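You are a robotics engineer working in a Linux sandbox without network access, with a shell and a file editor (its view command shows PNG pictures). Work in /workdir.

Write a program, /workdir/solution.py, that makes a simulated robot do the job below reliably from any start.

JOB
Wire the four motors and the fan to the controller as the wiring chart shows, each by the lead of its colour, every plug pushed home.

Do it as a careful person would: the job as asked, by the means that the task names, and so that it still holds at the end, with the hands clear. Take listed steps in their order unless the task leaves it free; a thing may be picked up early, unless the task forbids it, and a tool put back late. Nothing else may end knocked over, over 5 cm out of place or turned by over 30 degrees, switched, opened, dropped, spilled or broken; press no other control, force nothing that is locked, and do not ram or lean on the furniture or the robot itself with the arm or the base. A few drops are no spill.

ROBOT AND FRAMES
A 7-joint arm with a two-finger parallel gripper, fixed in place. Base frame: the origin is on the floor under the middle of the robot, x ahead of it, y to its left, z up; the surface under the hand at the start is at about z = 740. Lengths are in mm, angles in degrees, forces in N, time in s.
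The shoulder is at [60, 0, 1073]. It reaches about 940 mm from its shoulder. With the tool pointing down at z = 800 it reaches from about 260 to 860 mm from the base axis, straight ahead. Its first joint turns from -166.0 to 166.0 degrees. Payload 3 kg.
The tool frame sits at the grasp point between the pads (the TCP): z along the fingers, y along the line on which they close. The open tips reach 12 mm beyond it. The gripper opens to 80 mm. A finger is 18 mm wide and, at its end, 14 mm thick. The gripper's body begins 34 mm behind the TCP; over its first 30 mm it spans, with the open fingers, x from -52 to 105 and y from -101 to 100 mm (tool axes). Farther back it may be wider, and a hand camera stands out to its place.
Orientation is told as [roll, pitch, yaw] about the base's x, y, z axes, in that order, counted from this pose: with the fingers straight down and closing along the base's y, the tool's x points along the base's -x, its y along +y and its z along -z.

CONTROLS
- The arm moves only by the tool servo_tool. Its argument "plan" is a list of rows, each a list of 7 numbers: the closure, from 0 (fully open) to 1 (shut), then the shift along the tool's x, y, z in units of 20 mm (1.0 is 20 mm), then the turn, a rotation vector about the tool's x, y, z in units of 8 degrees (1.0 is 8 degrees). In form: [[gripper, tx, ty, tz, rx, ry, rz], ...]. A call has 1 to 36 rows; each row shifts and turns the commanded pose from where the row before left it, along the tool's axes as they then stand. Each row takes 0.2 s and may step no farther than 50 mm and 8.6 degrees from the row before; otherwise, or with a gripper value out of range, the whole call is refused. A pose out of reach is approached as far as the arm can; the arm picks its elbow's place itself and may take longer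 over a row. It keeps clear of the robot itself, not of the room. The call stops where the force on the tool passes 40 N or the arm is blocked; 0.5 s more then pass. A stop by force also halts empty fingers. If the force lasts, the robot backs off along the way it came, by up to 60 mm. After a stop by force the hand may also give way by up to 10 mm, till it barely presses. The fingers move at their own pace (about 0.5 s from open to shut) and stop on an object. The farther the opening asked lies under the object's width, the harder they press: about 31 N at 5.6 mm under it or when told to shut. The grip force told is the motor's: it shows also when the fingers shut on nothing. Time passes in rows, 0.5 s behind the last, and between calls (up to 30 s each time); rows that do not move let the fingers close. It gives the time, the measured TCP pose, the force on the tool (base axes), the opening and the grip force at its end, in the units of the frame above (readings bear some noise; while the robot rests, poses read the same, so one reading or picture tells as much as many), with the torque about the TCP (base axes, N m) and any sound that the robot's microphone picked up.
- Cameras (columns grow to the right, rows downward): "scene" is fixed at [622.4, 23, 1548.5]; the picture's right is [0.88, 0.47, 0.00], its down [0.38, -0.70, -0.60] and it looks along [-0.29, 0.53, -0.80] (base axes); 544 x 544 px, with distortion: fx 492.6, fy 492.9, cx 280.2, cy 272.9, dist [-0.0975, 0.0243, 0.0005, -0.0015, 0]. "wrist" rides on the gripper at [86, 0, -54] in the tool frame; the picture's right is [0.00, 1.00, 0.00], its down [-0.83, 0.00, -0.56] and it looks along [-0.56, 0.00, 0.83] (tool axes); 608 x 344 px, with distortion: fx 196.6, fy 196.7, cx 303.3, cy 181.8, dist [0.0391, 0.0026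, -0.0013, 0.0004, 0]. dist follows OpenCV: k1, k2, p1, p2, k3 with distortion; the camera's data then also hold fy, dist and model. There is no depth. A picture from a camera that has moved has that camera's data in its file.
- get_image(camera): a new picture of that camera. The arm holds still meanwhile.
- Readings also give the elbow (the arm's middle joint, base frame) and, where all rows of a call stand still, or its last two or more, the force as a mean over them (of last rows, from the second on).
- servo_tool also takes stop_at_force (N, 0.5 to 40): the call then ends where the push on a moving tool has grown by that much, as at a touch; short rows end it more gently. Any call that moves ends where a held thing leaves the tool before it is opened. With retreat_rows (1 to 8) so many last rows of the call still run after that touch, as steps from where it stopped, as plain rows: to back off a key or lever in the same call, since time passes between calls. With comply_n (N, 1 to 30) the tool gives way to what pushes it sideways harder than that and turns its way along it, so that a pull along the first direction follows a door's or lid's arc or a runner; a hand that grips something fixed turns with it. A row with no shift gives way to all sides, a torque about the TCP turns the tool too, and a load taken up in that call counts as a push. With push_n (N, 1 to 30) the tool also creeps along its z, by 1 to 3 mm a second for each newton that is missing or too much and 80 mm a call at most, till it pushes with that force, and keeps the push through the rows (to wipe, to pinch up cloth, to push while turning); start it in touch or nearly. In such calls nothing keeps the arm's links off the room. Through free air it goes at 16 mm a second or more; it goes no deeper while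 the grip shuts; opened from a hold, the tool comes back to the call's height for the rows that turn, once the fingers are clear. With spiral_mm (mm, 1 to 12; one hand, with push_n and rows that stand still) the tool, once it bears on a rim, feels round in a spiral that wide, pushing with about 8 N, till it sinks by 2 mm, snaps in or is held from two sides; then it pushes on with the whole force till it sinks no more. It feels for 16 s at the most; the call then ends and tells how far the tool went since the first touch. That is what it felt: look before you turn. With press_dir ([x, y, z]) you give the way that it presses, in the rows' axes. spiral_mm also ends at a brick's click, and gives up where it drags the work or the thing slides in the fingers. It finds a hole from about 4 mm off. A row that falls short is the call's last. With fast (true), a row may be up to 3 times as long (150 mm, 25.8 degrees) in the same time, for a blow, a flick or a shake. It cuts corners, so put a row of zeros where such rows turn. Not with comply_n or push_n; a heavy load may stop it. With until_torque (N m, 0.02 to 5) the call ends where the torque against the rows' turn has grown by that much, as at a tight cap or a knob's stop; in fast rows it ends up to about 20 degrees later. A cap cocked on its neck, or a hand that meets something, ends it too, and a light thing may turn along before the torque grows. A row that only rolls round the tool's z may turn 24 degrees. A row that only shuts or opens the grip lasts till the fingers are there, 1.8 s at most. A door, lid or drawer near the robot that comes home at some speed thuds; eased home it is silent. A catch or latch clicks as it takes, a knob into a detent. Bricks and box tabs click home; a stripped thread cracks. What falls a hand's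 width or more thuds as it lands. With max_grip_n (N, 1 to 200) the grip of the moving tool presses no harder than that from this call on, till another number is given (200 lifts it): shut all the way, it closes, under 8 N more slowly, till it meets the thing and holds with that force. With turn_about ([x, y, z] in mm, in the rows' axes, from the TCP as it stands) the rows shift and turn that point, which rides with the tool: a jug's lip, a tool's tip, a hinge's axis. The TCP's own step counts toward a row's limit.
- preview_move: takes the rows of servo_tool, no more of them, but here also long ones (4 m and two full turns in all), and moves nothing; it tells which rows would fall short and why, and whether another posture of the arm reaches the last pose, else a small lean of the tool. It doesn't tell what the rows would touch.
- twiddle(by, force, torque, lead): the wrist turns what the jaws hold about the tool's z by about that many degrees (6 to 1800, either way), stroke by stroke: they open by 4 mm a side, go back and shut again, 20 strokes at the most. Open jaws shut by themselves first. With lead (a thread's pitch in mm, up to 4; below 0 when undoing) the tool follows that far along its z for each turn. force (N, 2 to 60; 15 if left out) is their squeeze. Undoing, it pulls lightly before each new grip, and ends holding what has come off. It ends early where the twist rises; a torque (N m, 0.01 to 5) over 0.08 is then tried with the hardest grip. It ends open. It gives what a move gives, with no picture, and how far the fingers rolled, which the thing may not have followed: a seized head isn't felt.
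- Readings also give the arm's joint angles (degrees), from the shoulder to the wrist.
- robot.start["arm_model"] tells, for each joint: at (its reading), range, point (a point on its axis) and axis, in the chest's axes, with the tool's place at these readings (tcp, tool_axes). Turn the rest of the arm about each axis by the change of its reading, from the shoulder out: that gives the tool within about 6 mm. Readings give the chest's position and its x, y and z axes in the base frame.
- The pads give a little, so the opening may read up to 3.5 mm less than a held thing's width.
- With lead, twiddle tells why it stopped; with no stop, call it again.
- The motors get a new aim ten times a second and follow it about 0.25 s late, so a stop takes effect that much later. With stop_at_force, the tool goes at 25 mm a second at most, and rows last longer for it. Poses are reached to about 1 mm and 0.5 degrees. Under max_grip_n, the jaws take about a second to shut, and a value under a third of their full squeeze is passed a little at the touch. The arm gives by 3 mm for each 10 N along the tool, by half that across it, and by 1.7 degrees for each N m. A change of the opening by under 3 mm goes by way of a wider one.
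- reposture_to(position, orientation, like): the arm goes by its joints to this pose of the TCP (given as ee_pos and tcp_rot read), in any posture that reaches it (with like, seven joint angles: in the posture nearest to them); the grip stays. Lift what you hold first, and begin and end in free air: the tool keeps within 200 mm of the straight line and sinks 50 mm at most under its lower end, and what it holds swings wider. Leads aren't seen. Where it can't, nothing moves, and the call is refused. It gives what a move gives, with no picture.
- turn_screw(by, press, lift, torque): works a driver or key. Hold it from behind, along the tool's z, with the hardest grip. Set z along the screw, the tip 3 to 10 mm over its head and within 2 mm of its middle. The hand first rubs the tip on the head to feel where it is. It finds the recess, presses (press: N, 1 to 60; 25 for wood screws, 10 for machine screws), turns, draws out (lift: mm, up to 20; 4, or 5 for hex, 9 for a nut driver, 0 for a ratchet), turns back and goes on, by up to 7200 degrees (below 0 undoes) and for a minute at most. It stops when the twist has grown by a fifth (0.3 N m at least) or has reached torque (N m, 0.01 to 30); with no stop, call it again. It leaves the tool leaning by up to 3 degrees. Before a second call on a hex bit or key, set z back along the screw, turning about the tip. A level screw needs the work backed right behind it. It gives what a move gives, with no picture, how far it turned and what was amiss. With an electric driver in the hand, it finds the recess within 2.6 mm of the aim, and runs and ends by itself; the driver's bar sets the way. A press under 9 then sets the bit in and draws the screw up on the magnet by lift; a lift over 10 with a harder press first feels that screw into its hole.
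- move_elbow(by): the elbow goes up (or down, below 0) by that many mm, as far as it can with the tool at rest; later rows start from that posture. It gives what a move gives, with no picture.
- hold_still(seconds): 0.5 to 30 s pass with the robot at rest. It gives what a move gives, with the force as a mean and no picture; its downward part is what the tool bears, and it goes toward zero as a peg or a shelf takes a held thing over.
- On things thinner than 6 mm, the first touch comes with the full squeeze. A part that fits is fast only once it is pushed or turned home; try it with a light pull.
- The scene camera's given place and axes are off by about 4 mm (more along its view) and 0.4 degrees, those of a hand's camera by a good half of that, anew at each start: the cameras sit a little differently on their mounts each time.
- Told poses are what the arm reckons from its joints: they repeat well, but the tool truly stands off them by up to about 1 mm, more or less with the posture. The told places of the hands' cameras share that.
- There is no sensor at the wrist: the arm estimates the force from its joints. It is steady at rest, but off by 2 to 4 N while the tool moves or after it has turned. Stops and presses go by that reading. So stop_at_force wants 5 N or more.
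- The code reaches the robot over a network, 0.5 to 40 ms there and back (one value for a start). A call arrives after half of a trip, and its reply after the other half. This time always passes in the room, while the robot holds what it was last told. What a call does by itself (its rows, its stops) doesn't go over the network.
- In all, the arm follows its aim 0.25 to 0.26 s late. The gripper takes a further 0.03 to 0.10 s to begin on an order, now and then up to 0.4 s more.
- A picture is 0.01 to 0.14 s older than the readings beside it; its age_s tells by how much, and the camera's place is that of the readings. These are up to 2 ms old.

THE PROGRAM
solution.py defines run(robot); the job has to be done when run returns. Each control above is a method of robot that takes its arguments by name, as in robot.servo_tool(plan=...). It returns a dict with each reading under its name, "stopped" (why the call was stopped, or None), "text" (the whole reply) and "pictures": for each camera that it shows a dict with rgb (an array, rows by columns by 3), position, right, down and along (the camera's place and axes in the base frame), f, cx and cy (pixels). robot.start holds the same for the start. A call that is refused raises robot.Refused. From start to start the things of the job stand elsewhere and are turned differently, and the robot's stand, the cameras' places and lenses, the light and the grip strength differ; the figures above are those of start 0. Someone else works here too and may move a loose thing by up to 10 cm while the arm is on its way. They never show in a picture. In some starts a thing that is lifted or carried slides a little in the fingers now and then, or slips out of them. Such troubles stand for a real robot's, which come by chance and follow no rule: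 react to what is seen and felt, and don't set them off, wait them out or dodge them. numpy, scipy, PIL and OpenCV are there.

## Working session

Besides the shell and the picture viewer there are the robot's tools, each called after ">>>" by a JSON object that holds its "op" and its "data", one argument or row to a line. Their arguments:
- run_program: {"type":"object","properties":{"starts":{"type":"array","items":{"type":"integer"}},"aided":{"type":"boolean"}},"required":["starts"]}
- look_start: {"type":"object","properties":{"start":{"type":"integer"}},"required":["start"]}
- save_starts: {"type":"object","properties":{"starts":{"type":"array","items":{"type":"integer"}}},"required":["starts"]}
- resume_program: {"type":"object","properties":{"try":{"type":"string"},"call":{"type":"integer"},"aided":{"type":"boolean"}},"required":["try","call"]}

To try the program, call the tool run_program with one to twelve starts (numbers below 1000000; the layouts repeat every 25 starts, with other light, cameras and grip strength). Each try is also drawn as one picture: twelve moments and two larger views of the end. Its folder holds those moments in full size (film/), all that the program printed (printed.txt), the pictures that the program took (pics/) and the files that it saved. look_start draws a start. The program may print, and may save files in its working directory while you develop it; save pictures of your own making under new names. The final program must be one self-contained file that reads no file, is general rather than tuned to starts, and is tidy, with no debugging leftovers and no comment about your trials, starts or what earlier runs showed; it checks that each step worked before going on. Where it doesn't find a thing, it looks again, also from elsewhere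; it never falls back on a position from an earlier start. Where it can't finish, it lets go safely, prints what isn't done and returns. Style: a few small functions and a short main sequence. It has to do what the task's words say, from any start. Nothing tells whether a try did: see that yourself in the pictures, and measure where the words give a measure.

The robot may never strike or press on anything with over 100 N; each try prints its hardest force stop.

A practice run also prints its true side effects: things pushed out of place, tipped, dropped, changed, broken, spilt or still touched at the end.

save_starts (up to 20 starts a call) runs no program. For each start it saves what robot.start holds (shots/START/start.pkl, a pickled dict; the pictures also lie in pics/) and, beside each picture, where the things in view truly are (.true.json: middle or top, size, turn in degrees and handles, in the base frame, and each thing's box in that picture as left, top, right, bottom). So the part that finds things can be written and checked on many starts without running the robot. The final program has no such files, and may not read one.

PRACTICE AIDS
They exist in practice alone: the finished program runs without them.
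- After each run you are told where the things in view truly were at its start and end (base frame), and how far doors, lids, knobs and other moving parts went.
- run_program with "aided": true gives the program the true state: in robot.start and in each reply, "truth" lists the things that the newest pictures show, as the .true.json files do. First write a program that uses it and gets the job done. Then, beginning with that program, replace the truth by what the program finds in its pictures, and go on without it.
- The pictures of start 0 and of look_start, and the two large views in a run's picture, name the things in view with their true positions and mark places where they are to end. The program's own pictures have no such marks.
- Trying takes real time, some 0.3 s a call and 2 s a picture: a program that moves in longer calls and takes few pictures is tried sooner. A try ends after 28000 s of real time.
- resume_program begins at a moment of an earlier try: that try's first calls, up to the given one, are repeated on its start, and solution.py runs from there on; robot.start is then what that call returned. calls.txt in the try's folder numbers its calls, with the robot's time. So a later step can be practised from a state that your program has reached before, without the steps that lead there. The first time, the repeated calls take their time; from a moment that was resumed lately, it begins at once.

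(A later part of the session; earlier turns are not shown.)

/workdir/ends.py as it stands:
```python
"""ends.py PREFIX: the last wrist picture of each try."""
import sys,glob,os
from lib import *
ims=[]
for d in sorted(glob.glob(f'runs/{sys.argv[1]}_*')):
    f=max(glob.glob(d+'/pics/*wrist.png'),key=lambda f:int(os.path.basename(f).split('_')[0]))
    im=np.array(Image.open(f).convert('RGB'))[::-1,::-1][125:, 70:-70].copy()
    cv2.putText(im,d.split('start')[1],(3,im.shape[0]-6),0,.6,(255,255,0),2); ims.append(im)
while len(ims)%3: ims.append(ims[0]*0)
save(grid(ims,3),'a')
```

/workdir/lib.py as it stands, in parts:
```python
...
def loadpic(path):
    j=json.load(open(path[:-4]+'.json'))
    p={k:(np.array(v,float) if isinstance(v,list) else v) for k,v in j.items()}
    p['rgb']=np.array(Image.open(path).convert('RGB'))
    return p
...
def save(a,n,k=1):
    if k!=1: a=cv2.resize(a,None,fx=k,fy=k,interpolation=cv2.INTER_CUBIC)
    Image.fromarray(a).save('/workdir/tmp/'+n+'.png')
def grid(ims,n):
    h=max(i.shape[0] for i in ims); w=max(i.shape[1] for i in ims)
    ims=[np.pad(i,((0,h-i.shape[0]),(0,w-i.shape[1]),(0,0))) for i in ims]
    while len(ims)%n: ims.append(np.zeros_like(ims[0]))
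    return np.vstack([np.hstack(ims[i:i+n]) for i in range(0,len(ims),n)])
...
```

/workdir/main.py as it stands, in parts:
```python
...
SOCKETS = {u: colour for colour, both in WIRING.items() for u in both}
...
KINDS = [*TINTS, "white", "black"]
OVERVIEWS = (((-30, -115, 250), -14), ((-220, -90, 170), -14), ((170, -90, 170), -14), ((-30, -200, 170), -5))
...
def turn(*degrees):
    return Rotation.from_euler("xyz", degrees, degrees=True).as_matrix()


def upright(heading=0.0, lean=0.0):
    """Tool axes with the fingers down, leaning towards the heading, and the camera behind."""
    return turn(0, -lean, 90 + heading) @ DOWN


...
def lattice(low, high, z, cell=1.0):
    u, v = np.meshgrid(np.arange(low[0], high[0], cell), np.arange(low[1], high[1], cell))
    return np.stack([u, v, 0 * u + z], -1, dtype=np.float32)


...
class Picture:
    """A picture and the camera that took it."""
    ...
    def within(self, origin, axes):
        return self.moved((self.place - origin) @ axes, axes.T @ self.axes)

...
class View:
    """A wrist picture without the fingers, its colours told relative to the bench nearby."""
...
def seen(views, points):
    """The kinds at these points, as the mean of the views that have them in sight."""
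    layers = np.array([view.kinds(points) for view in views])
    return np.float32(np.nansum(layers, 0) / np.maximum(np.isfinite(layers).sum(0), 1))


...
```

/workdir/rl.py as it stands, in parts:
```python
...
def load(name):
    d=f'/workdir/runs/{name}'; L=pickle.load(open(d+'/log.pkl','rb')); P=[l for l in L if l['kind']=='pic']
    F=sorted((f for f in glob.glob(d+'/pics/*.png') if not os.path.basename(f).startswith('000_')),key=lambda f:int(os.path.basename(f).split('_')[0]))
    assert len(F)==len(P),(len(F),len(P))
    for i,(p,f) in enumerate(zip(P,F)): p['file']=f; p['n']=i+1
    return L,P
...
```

>>> {"op": "run_program", "data": {
  "starts": [1018,1019,1020,1021,1022,1023,1024]
}}

```text
start 1018: the program ran to its end; ended at 536 s after 336 calls; force stops 0; side effects: none; picture: runs/027_start1018/film.png
truly, at the start (base frame, mm): red lead middle [327.0, 509.0, 743.0]; red plug middle [320.0, 621.0, 745.0], turned -9.0 degrees; red plug middle [367.0, 612.0, 745.0], turned -10.0 degrees; yellow lead middle [212.0, 678.0, 743.0]; yellow plug middle [298.0, 749.0, 745.0], turned -63.0 degrees; yellow plug middle [320.0, 706.0, 745.0], turned -63.0 degrees; blue lead middle [332.0, 428.0, 744.0]; blue plug middle [377.0, 537.0, 746.0], turned -37.0 degrees; blue plug middle [427.0, 487.0, 745.0], turned -43.0 degrees; green lead middle [581.0, 235.0, 743.0]; green plug middle [612.0, 342.0, 745.0], turned -29.0 degrees; green plug middle [654.0, 319.0, 745.0], turned -29.0 degrees; white lead middle [459.0, 407.0, 743.0]; white plug middle [526.0, 496.0, 745.0], turned -50.0 degrees; white plug middle [557.0, 460.0, 745.0], turned -50.0 degrees
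truly, at the end (base frame, mm): red lead middle [359.0, 602.0, 759.0]; red plug middle [310.0, 756.0, 776.0], turned -45.0 degrees; red plug middle [512.0, 554.0, 776.0], turned -45.0 degrees; yellow lead middle [333.0, 585.0, 760.0]; yellow plug middle [358.0, 707.0, 776.0], turned -45.0 degrees; yellow plug middle [455.0, 611.0, 776.0], turned -45.0 degrees; blue lead middle [368.0, 548.0, 759.0]; blue plug middle [406.0, 659.0, 776.0], turned -45.0 degrees; blue plug middle [483.0, 582.0, 776.0], turned -45.0 degrees; green lead middle [513.0, 401.0, 760.0]; green plug middle [568.0, 497.0, 776.0], turned -45.0 degrees; green plug middle [612.0, 454.0, 776.0], turned -45.0 degrees; white lead middle [529.0, 394.0, 759.0]; white plug middle [540.0, 526.0, 776.0], turned -45.0 degrees; white plug middle [660.0, 405.0, 776.0], turned -45.0 degrees; wiring chart middle [675.0, 711.0, 873.0], turned -55.0 degrees

start 1019: the program ran to its end; ended at 451 s after 290 calls; force stops 0; side effects: none; picture: runs/027_start1019/film.png
truly, at the start (base frame, mm): red lead middle [199.0, 515.0, 743.0]; red plug middle [207.0, 626.0, 745.0], turned -17.0 degrees; red plug middle [253.0, 613.0, 745.0], turned -17.0 degrees; yellow lead middle [59.0, 610.0, 743.0]; yellow plug middle [99.0, 714.0, 745.0], turned -33.0 degrees; yellow plug middle [139.0, 688.0, 745.0], turned -33.0 degrees; blue lead middle [331.0, 483.0, 743.0]; blue plug middle [341.0, 594.0, 745.0], turned -17.0 degrees; blue plug middle [387.0, 580.0, 745.0], turned -17.0 degrees; green lead middle [460.0, 282.0, 743.0]; green plug middle [493.0, 388.0, 745.0], turned -30.0 degrees; green plug middle [535.0, 365.0, 745.0], turned -30.0 degrees; white lead middle [384.0, 375.0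, 743.0]; white plug middle [415.0, 483.0, 745.0], turned -29.0 degrees; white plug middle [457.0, 459.0, 745.0], turned -29.0 degrees; bed carriage middle [605.0, 187.0, 768.0], turned -45.0 degrees
truly, at the end (base frame, mm): red lead middle [252.0, 637.0, 759.0]; red plug middle [204.0, 791.0, 776.0], turned -45.0 degrees; red plug middle [406.0, 589.0, 776.0], turned -45.0 degrees; yellow lead middle [227.0, 620.0, 759.0]; yellow plug middle [252.0, 743.0, 776.0], turned -45.0 degrees; yellow plug middle [349.0, 646.0, 776.0], turned -45.0 degrees; blue lead middle [264.0, 582.0, 760.0]; blue plug middle [300.0, 695.0, 776.0], turned -45.0 degrees; blue plug middle [377.0, 618.0, 776.0], turned -45.0 degrees; green lead middle [407.0, 436.0, 760.0]; green plug middle [462.0, 533.0, 776.0], turned -45.0 degrees; green plug middle [506.0, 489.0, 776.0], turned -45.0 degrees; white lead middle [423.0, 430.0, 759.0]; white plug middle [434.0, 561.0, 776.0], turned -45.0 degrees; white plug middle [554.0, 441.0, 776.0], turned -45.0 degrees; wiring chart middle [438.0, 840.0, 873.0], turned -41.0 degrees

start 1020: the program ran to its end; ended at 859 s after 554 calls; force stops 2, the hardest at 40 N; side effects: none; picture: runs/027_start1020/film.png
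truly, at the start (base frame, mm): red lead middle [97.0, 528.0, 743.0]; red plug middle [146.0, 628.0, 745.0], turned -38.0 degrees; red plug middle [184.0, 599.0, 745.0], turned -40.0 degrees; yellow lead middle [-20.0, 514.0, 741.0]; yellow plug middle [47.0, 605.0, 745.0], turned -42.0 degrees; yellow plug middle [55.0, 587.0, 745.0], turned -33.0 degrees; blue lead middle [190.0, 479.0, 743.0]; blue plug middle [262.0, 566.0, 745.0], turned -48.0 degrees; blue plug middle [287.0, 531.0, 745.0], turned -48.0 degrees; green lead middle [330.0, 251.0, 743.0]; green plug middle [366.0, 357.0, 745.0], turned -31.0 degrees; green plug middle [407.0, 332.0, 745.0], turned -31.0 degrees; white lead middle [270.0, 450.0, 743.0]; white plug middle [357.0, 519.0, 745.0], turned -59.0 degrees; white plug middle [378.0, 478.0, 745.0], turned -65.0 degrees; bed carriage middle [569.0, 152.0, 768.0], turned -45.0 degrees
truly, at the end (base frame, mm): red lead middle [217.0, 602.0, 759.0]; red plug middle [169.0, 756.0, 776.0], turned -45.0 degrees; red plug middle [370.0, 554.0, 776.0], turned -45.0 degrees; yellow lead middle [192.0, 586.0, 759.0]; yellow plug middle [217.0, 707.0, 776.0], turned -45.0 degrees; yellow plug middle [314.0, 610.0, 776.0], turned -45.0 degrees; blue lead middle [256.0, 547.0, 762.0]; blue plug middle [342.0, 582.0, 777.0], turned -45.0 degrees; blue plug middle [265.0, 660.0, 776.0], turned -45.0 degrees; green lead middle [375.0, 398.0, 759.0]; green plug middle [427.0, 497.0, 776.0], turned -45.0 degrees; green plug middle [471.0, 453.0, 776.0], turned -45.0 degrees; white lead middle [387.0, 395.0, 761.0]; white plug middle [398.0, 526.0, 776.0], turned -45.0 degrees; white plug middle [519.0, 405.0, 777.0], turned -45.0 degrees; wiring chart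 middle [560.0, 657.0, 873.0], turned -47.0 degrees

start 1021: the program ran to its end; ended at 1078 s after 624 calls; force stops 0; side effects: none; picture: runs/027_start1021/film.png
truly, at the start (base frame, mm): red lead middle [392.0, 509.0, 744.0]; red plug middle [396.0, 622.0, 745.0], turned -13.0 degrees; red plug middle [442.0, 606.0, 745.0], turned -13.0 degrees; yellow lead middle [215.0, 663.0, 743.0]; yellow plug middle [303.0, 732.0, 745.0], turned -64.0 degrees; yellow plug middle [324.0, 689.0, 745.0], turned -64.0 degrees; blue lead middle [377.0, 466.0, 749.0]; blue plug middle [461.0, 541.0, 747.0], turned -60.0 degrees; blue plug middle [483.0, 495.0, 746.0], turned -67.0 degrees; green lead middle [608.0, 324.0, 743.0]; green plug middle [711.0, 368.0, 745.0], turned -79.0 degrees; green plug middle [720.0, 320.0, 745.0], turned -79.0 degrees; white lead middle [440.0, 484.0, 745.0]; white plug middle [540.0, 541.0, 745.0], turned -71.0 degrees; white plug middle [548.0, 492.0, 746.0], turned -72.0 degrees; orange pulley middle [92.0, 707.0, 748.0], turned -45.0 degrees
truly, at the end (base frame, mm): red lead middle [440.0, 599.0, 760.0]; red plug middle [381.0, 755.0, 776.0], turned -45.0 degrees; red plug middle [582.0, 554.0, 776.0], turned -45.0 degrees; yellow lead middle [413.0, 579.0, 759.0]; yellow plug middle [429.0, 707.0, 776.0], turned -45.0 degrees; yellow plug middle [526.0, 610.0, 776.0], turned -45.0 degrees; blue lead middle [456.0, 557.0, 766.0]; blue plug middle [477.0, 659.0, 777.0], turned 135.0 degrees; blue plug middle [554.0, 582.0, 776.0], turned 135.0 degrees; green lead middle [586.0, 398.0, 760.0]; green plug middle [639.0, 497.0, 776.0], turned -45.0 degrees; green plug middle [683.0, 453.0, 776.0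], turned -45.0 degrees; white lead middle [584.0, 443.0, 765.0]; white plug middle [611.0, 526.0, 776.0], turned -45.0 degrees; white plug middle [731.0, 405.0, 776.0], turned -45.0 degrees; wiring chart middle [744.0, 728.0, 873.0], turned -47.0 degrees

start 1022: the program ran to its end; ended at 994 s after 633 calls; force stops 2, the hardest at 40 N; side effects: none; picture: runs/027_start1022/film.png
truly, at the start (base frame, mm): red lead middle [112.0, 539.0, 744.0]; red plug middle [208.0, 591.0, 746.0], turned -75.0 degrees; red plug middle [224.0, 548.0, 745.0], turned -74.0 degrees; yellow lead middle [103.0, 607.0, 744.0]; yellow plug middle [127.0, 718.0, 745.0], turned -23.0 degrees; yellow plug middle [169.0, 696.0, 745.0], turned -25.0 degrees; blue lead middle [305.0, 442.0, 743.0]; blue plug middle [339.0, 549.0, 745.0], turned -30.0 degrees; blue plug middle [380.0, 524.0, 745.0], turned -31.0 degrees; green lead middle [395.0, 251.0, 743.0]; green plug middle [477.0, 327.0, 745.0], turned -59.0 degrees; green plug middle [502.0, 286.0, 745.0], turned -59.0 degrees; white lead middle [336.0, 370.0, 743.0]; white plug middle [410.0, 454.0, 745.0], turned -53.0 degrees; white plug middle [438.0, 415.0, 745.0], turned -55.0 degrees; bed carriage middle [605.0, 117.0, 768.0], turned -45.0 degrees
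truly, at the end (base frame, mm): red lead middle [252.0, 567.0, 759.0]; red plug middle [204.0, 720.0, 776.0], turned -45.0 degrees; red plug middle [406.0, 519.0, 776.0], turned -45.0 degrees; yellow lead middle [228.0, 549.0, 759.0]; yellow plug middle [252.0, 672.0, 776.0], turned -45.0 degrees; yellow plug middle [349.0, 575.0, 777.0], turned -45.0 degrees; blue lead middle [265.0, 510.0, 760.0]; blue plug middle [300.0, 624.0, 776.0], turned -45.0 degrees; blue plug middle [377.0, 547.0, 776.0], turned -45.0 degrees; green lead middle [407.0, 365.0, 760.0]; green plug middle [462.0, 462.0, 776.0], turned -45.0 degrees; green plug middle [506.0, 418.0, 776.0], turned -45.0 degrees; white lead middle [420.0, 361.0, 758.0]; white plug middle [434.0, 490.0, 776.0], turned -45.0 degrees; white plug middle [554.0, 370.0, 776.0], turned -45.0 degrees; wiring chart middle [509.0, 704.0, 873.0], turned -48.0 degrees

start 1023: the program ran to its end; ended at 594 s after 377 calls; force stops 1, the hardest at 40 N; side effects: none; picture: runs/027_start1023/film.png
truly, at the start (base frame, mm): red lead middle [271.0, 480.0, 743.0]; red plug middle [280.0, 591.0, 745.0], turned -17.0 degrees; red plug middle [326.0, 578.0, 745.0], turned -21.0 degrees; yellow lead middle [191.0, 630.0, 743.0]; yellow plug middle [244.0, 729.0, 745.0], turned -40.0 degrees; yellow plug middle [280.0, 698.0, 745.0], turned -40.0 degrees; blue lead middle [379.0, 514.0, 743.0]; blue plug middle [474.0, 573.0, 745.0], turned -71.0 degrees; blue plug middle [490.0, 527.0, 745.0], turned -71.0 degrees; green lead middle [470.0, 262.0, 743.0]; green plug middle [516.0, 364.0, 745.0], turned -36.0 degrees; green plug middle [555.0, 336.0, 745.0], turned -36.0 degrees; white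 lead middle [464.0, 365.0, 743.0]; white plug middle [524.0, 460.0, 745.0], turned -45.0 degrees; white plug middle [558.0, 426.0, 745.0], turned -45.0 degrees
truly, at the end (base frame, mm): red lead middle [358.0, 602.0, 760.0]; red plug middle [310.0, 756.0, 776.0], turned -45.0 degrees; red plug middle [512.0, 554.0, 776.0], turned -45.0 degrees; yellow lead middle [334.0, 585.0, 759.0]; yellow plug middle [358.0, 707.0, 776.0], turned -45.0 degrees; yellow plug middle [455.0, 610.0, 776.0], turned -45.0 degrees; blue lead middle [370.0, 546.0, 760.0]; blue plug middle [406.0, 659.0, 776.0], turned -45.0 degrees; blue plug middle [483.0, 582.0, 776.0], turned -45.0 degrees; green lead middle [513.0, 400.0, 760.0]; green plug middle [568.0, 497.0, 776.0], turned -45.0 degrees; green plug middle [612.0, 453.0, 776.0], turned -45.0 degrees; white lead middle [528.0, 436.0, 776.0]; white plug middle [540.0, 526.0, 776.0], turned -45.0 degrees; white plug middle [660.0, 406.0, 776.0], turned -45.0 degrees; wiring chart middle [640.0, 781.0, 873.0], turned -42.0 degrees

start 1024: the program ran to its end; ended at 576 s after 368 calls; force stops 0; side effects: none; picture: runs/027_start1024/film.png
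truly, at the start (base frame, mm): red lead middle [247.0, 622.0, 747.0]; red plug middle [337.0, 686.0, 745.0], turned -68.0 degrees; red plug middle [355.0, 641.0, 745.0], turned -68.0 degrees; yellow lead middle [194.0, 554.0, 743.0]; yellow plug middle [189.0, 666.0, 745.0], turned -10.0 degrees; yellow plug middle [236.0, 658.0, 745.0], turned -10.0 degrees; blue lead middle [366.0, 503.0, 743.0]; blue plug middle [408.0, 606.0, 745.0], turned -35.0 degrees; blue plug middle [447.0, 579.0, 745.0], turned -35.0 degrees; green lead middle [502.0, 340.0, 743.0]; green plug middle [531.0, 448.0, 745.0], turned -27.0 degrees; green plug middle [573.0, 427.0, 745.0], turned -27.0 degrees; white lead middle [402.0, 399.0, 743.0]; white plug middle [457.0, 496.0, 745.0], turned -42.0 degrees; white plug middle [493.0, 464.0, 745.0], turned -42.0 degrees; orange pulley middle [-14.0, 742.0, 748.0], turned -45.0 degrees
truly, at the end (base frame, mm): red lead middle [322.0, 636.0, 762.0]; red plug middle [275.0, 791.0, 776.0], turned -45.0 degrees; red plug middle [476.0, 589.0, 776.0], turned -45.0 degrees; yellow lead middle [298.0, 621.0, 759.0]; yellow plug middle [323.0, 743.0, 776.0], turned -45.0 degrees; yellow plug middle [419.0, 646.0, 776.0], turned -45.0 degrees; blue lead middle [334.0, 582.0, 760.0]; blue plug middle [371.0, 695.0, 776.0], turned -45.0 degrees; blue plug middle [448.0, 618.0, 776.0], turned -45.0 degrees; green lead middle [477.0, 437.0, 760.0]; green plug middle [533.0, 533.0, 776.0], turned -45.0 degrees; green plug middle [576.0, 489.0, 776.0], turned -45.0 degrees; white lead middle [493.0, 430.0, 759.0]; white plug middle [504.0, 561.0, 776.0], turned -45.0 degrees; white plug middle [625.0, 441.0, 776.0], turned -45.0 degrees; wiring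 chart middle [592.0, 803.0, 873.0], turned -35.0 degrees
```

```bash
cd /workdir && cmp main.py solution.py && cmp solution.py runs/027_start1024/solution.py && echo same; echo "printed bytes: $(cat runs/02[567]_*/printed.txt | wc -c)"; grep -n -i -E "open\(|pickle|truth|trial|debug|import " solution.py; grep -n "#" solution.py; sed -i 's/\[125:, 70:-70\]/[105:300, 70:-70]/' ends.py; python ends.py '02[67]'
```

```text
same
printed bytes: 0
6:import itertools
7:from collections import Counter, namedtuple
8:from functools import lru_cache
9:from operator import attrgetter
11:import cv2
12:import numpy as np
13:from scipy import ndimage
14:from scipy.optimize import least_squares
15:from scipy.spatial.transform import Rotation
17:# The wiring chart: the u of the two sockets that each lead joins (motors X, Y and Z, the fan, motor E).
24:# How much it matters that one lead goes in before another: wide loops before those that lie over them.
28:# The leads' colours as multiples of the bench's, and the places and leans from which the hand looks over it.
34:# What the planner chooses from; a grasp that costs SURE or more is good only for laying a plug elsewhere.
53:# Geometry
77:# Pictures
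152:# The arm
230:# Finding the rig
336:# Finding the plugs
403:# Choosing the next plug
494:# Planning a grasp
551:        # One map for each level that the fingertips may come down to.
691:# Handling
```

View /workdir/tmp/a.png

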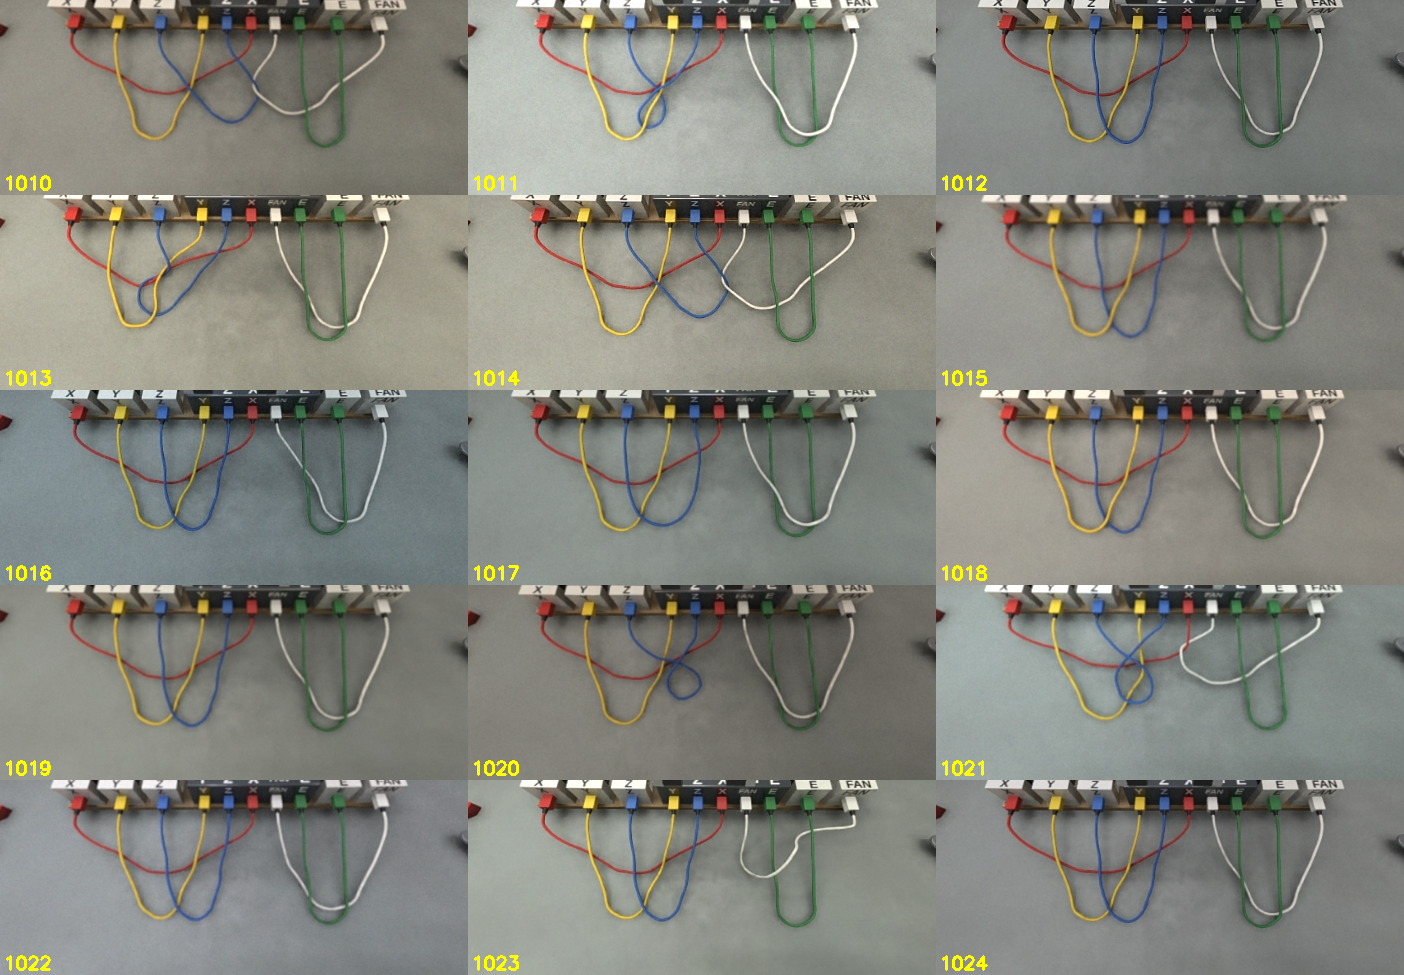

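```bash
cd /workdir && cat > t17.py <<'EOF'
"""Seats in the overview pictures of unaided tries."""
from rl import *
import sys
for d in sorted(glob.glob('runs/02[567]_*')):
    F=sorted(glob.glob(d+'/pics/*wrist.png'),key=lambda f:int(os.path.basename(f).split('_')[0]))
    pics=[(f,M.Picture(loadpic(f))) for f in F]
    last=pics[-1][1]; ax=M.turn(0,0,315)
    cam=np.array(M.OVERVIEWS[0][0])+M.upright(0,-14)@[86,0,-54]
    origin=last.place-ax@cam; origin[2]=740
    ov=[(f,p.within(origin,ax)) for f,p in pics if np.linalg.norm(p.place-last.place)<9]
    rows=[]
    for f,p in ov:
        v=M.View(p); row=[]
        for u in sorted(M.SOCKETS):
            k=M.seen([v],M.lattice((u-5,-22),(u+5,-10),41.5))[...,M.KINDS.index(M.SOCKETS[u])].mean()
            row.append(k>.5)
        rows.append(row)
    R=np.array(rows); ev=[(sorted(M.SOCKETS)[j],os.path.basename(ov[i][0]).split('_')[0]) for i in range(1,len(R)) for j in range(10) if R[i-1,j] and not R[i,j]]
    if ev or len(R)>27: print(d[9:],len(R),'end',R[-1].sum(),ev)
    pickle.dump([f for f,_ in ov],open('tmp/ov_%s.pkl'%d[-4:],'wb'))
EOF
python t17.py 2>&1 | tail -20 | cut -c1-220
```

```text
start1001 18 end 10 [(-285, '164'), (-285, '214')]
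start1002 34 end 10 []
start1006 26 end 10 [(210, '074')]
start1017 29 end 10 []
start1021 34 end 10 [(-40, '406')]
start1022 33 end 10 []
```

```bash
cd /workdir && python - <<'EOF'
from lib import *
ims=[]
for s,n in (('1001','164'),('1001','214'),('1006','074'),('1021','406')):
    F=pickle.load(open(f'tmp/ov_{s}.pkl','rb')); i=[os.path.basename(f).split('_')[0] for f in F].index(n)
    for f in (F[i-1],F[i],F[min(i+1,len(F)-1)]):
        im=np.array(Image.open(f).convert('RGB'))[::-1,::-1][105:290,95:-95].copy()
        cv2.putText(im,s+' '+os.path.basename(f)[:3],(3,im.shape[0]-6),0,.5,(255,255,0),1); ims.append(im)
save(grid(ims,3),'a')
EOF
```

```text
(no output)
```

View /workdir/tmp/a.png

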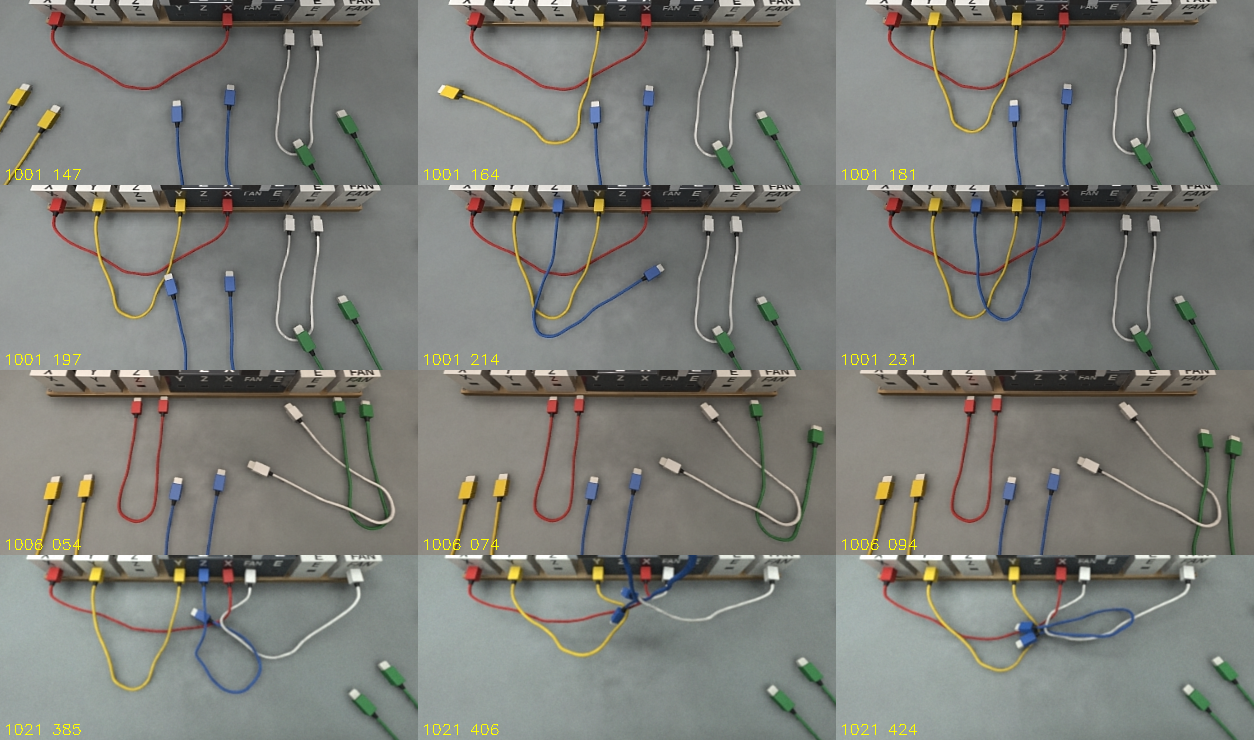

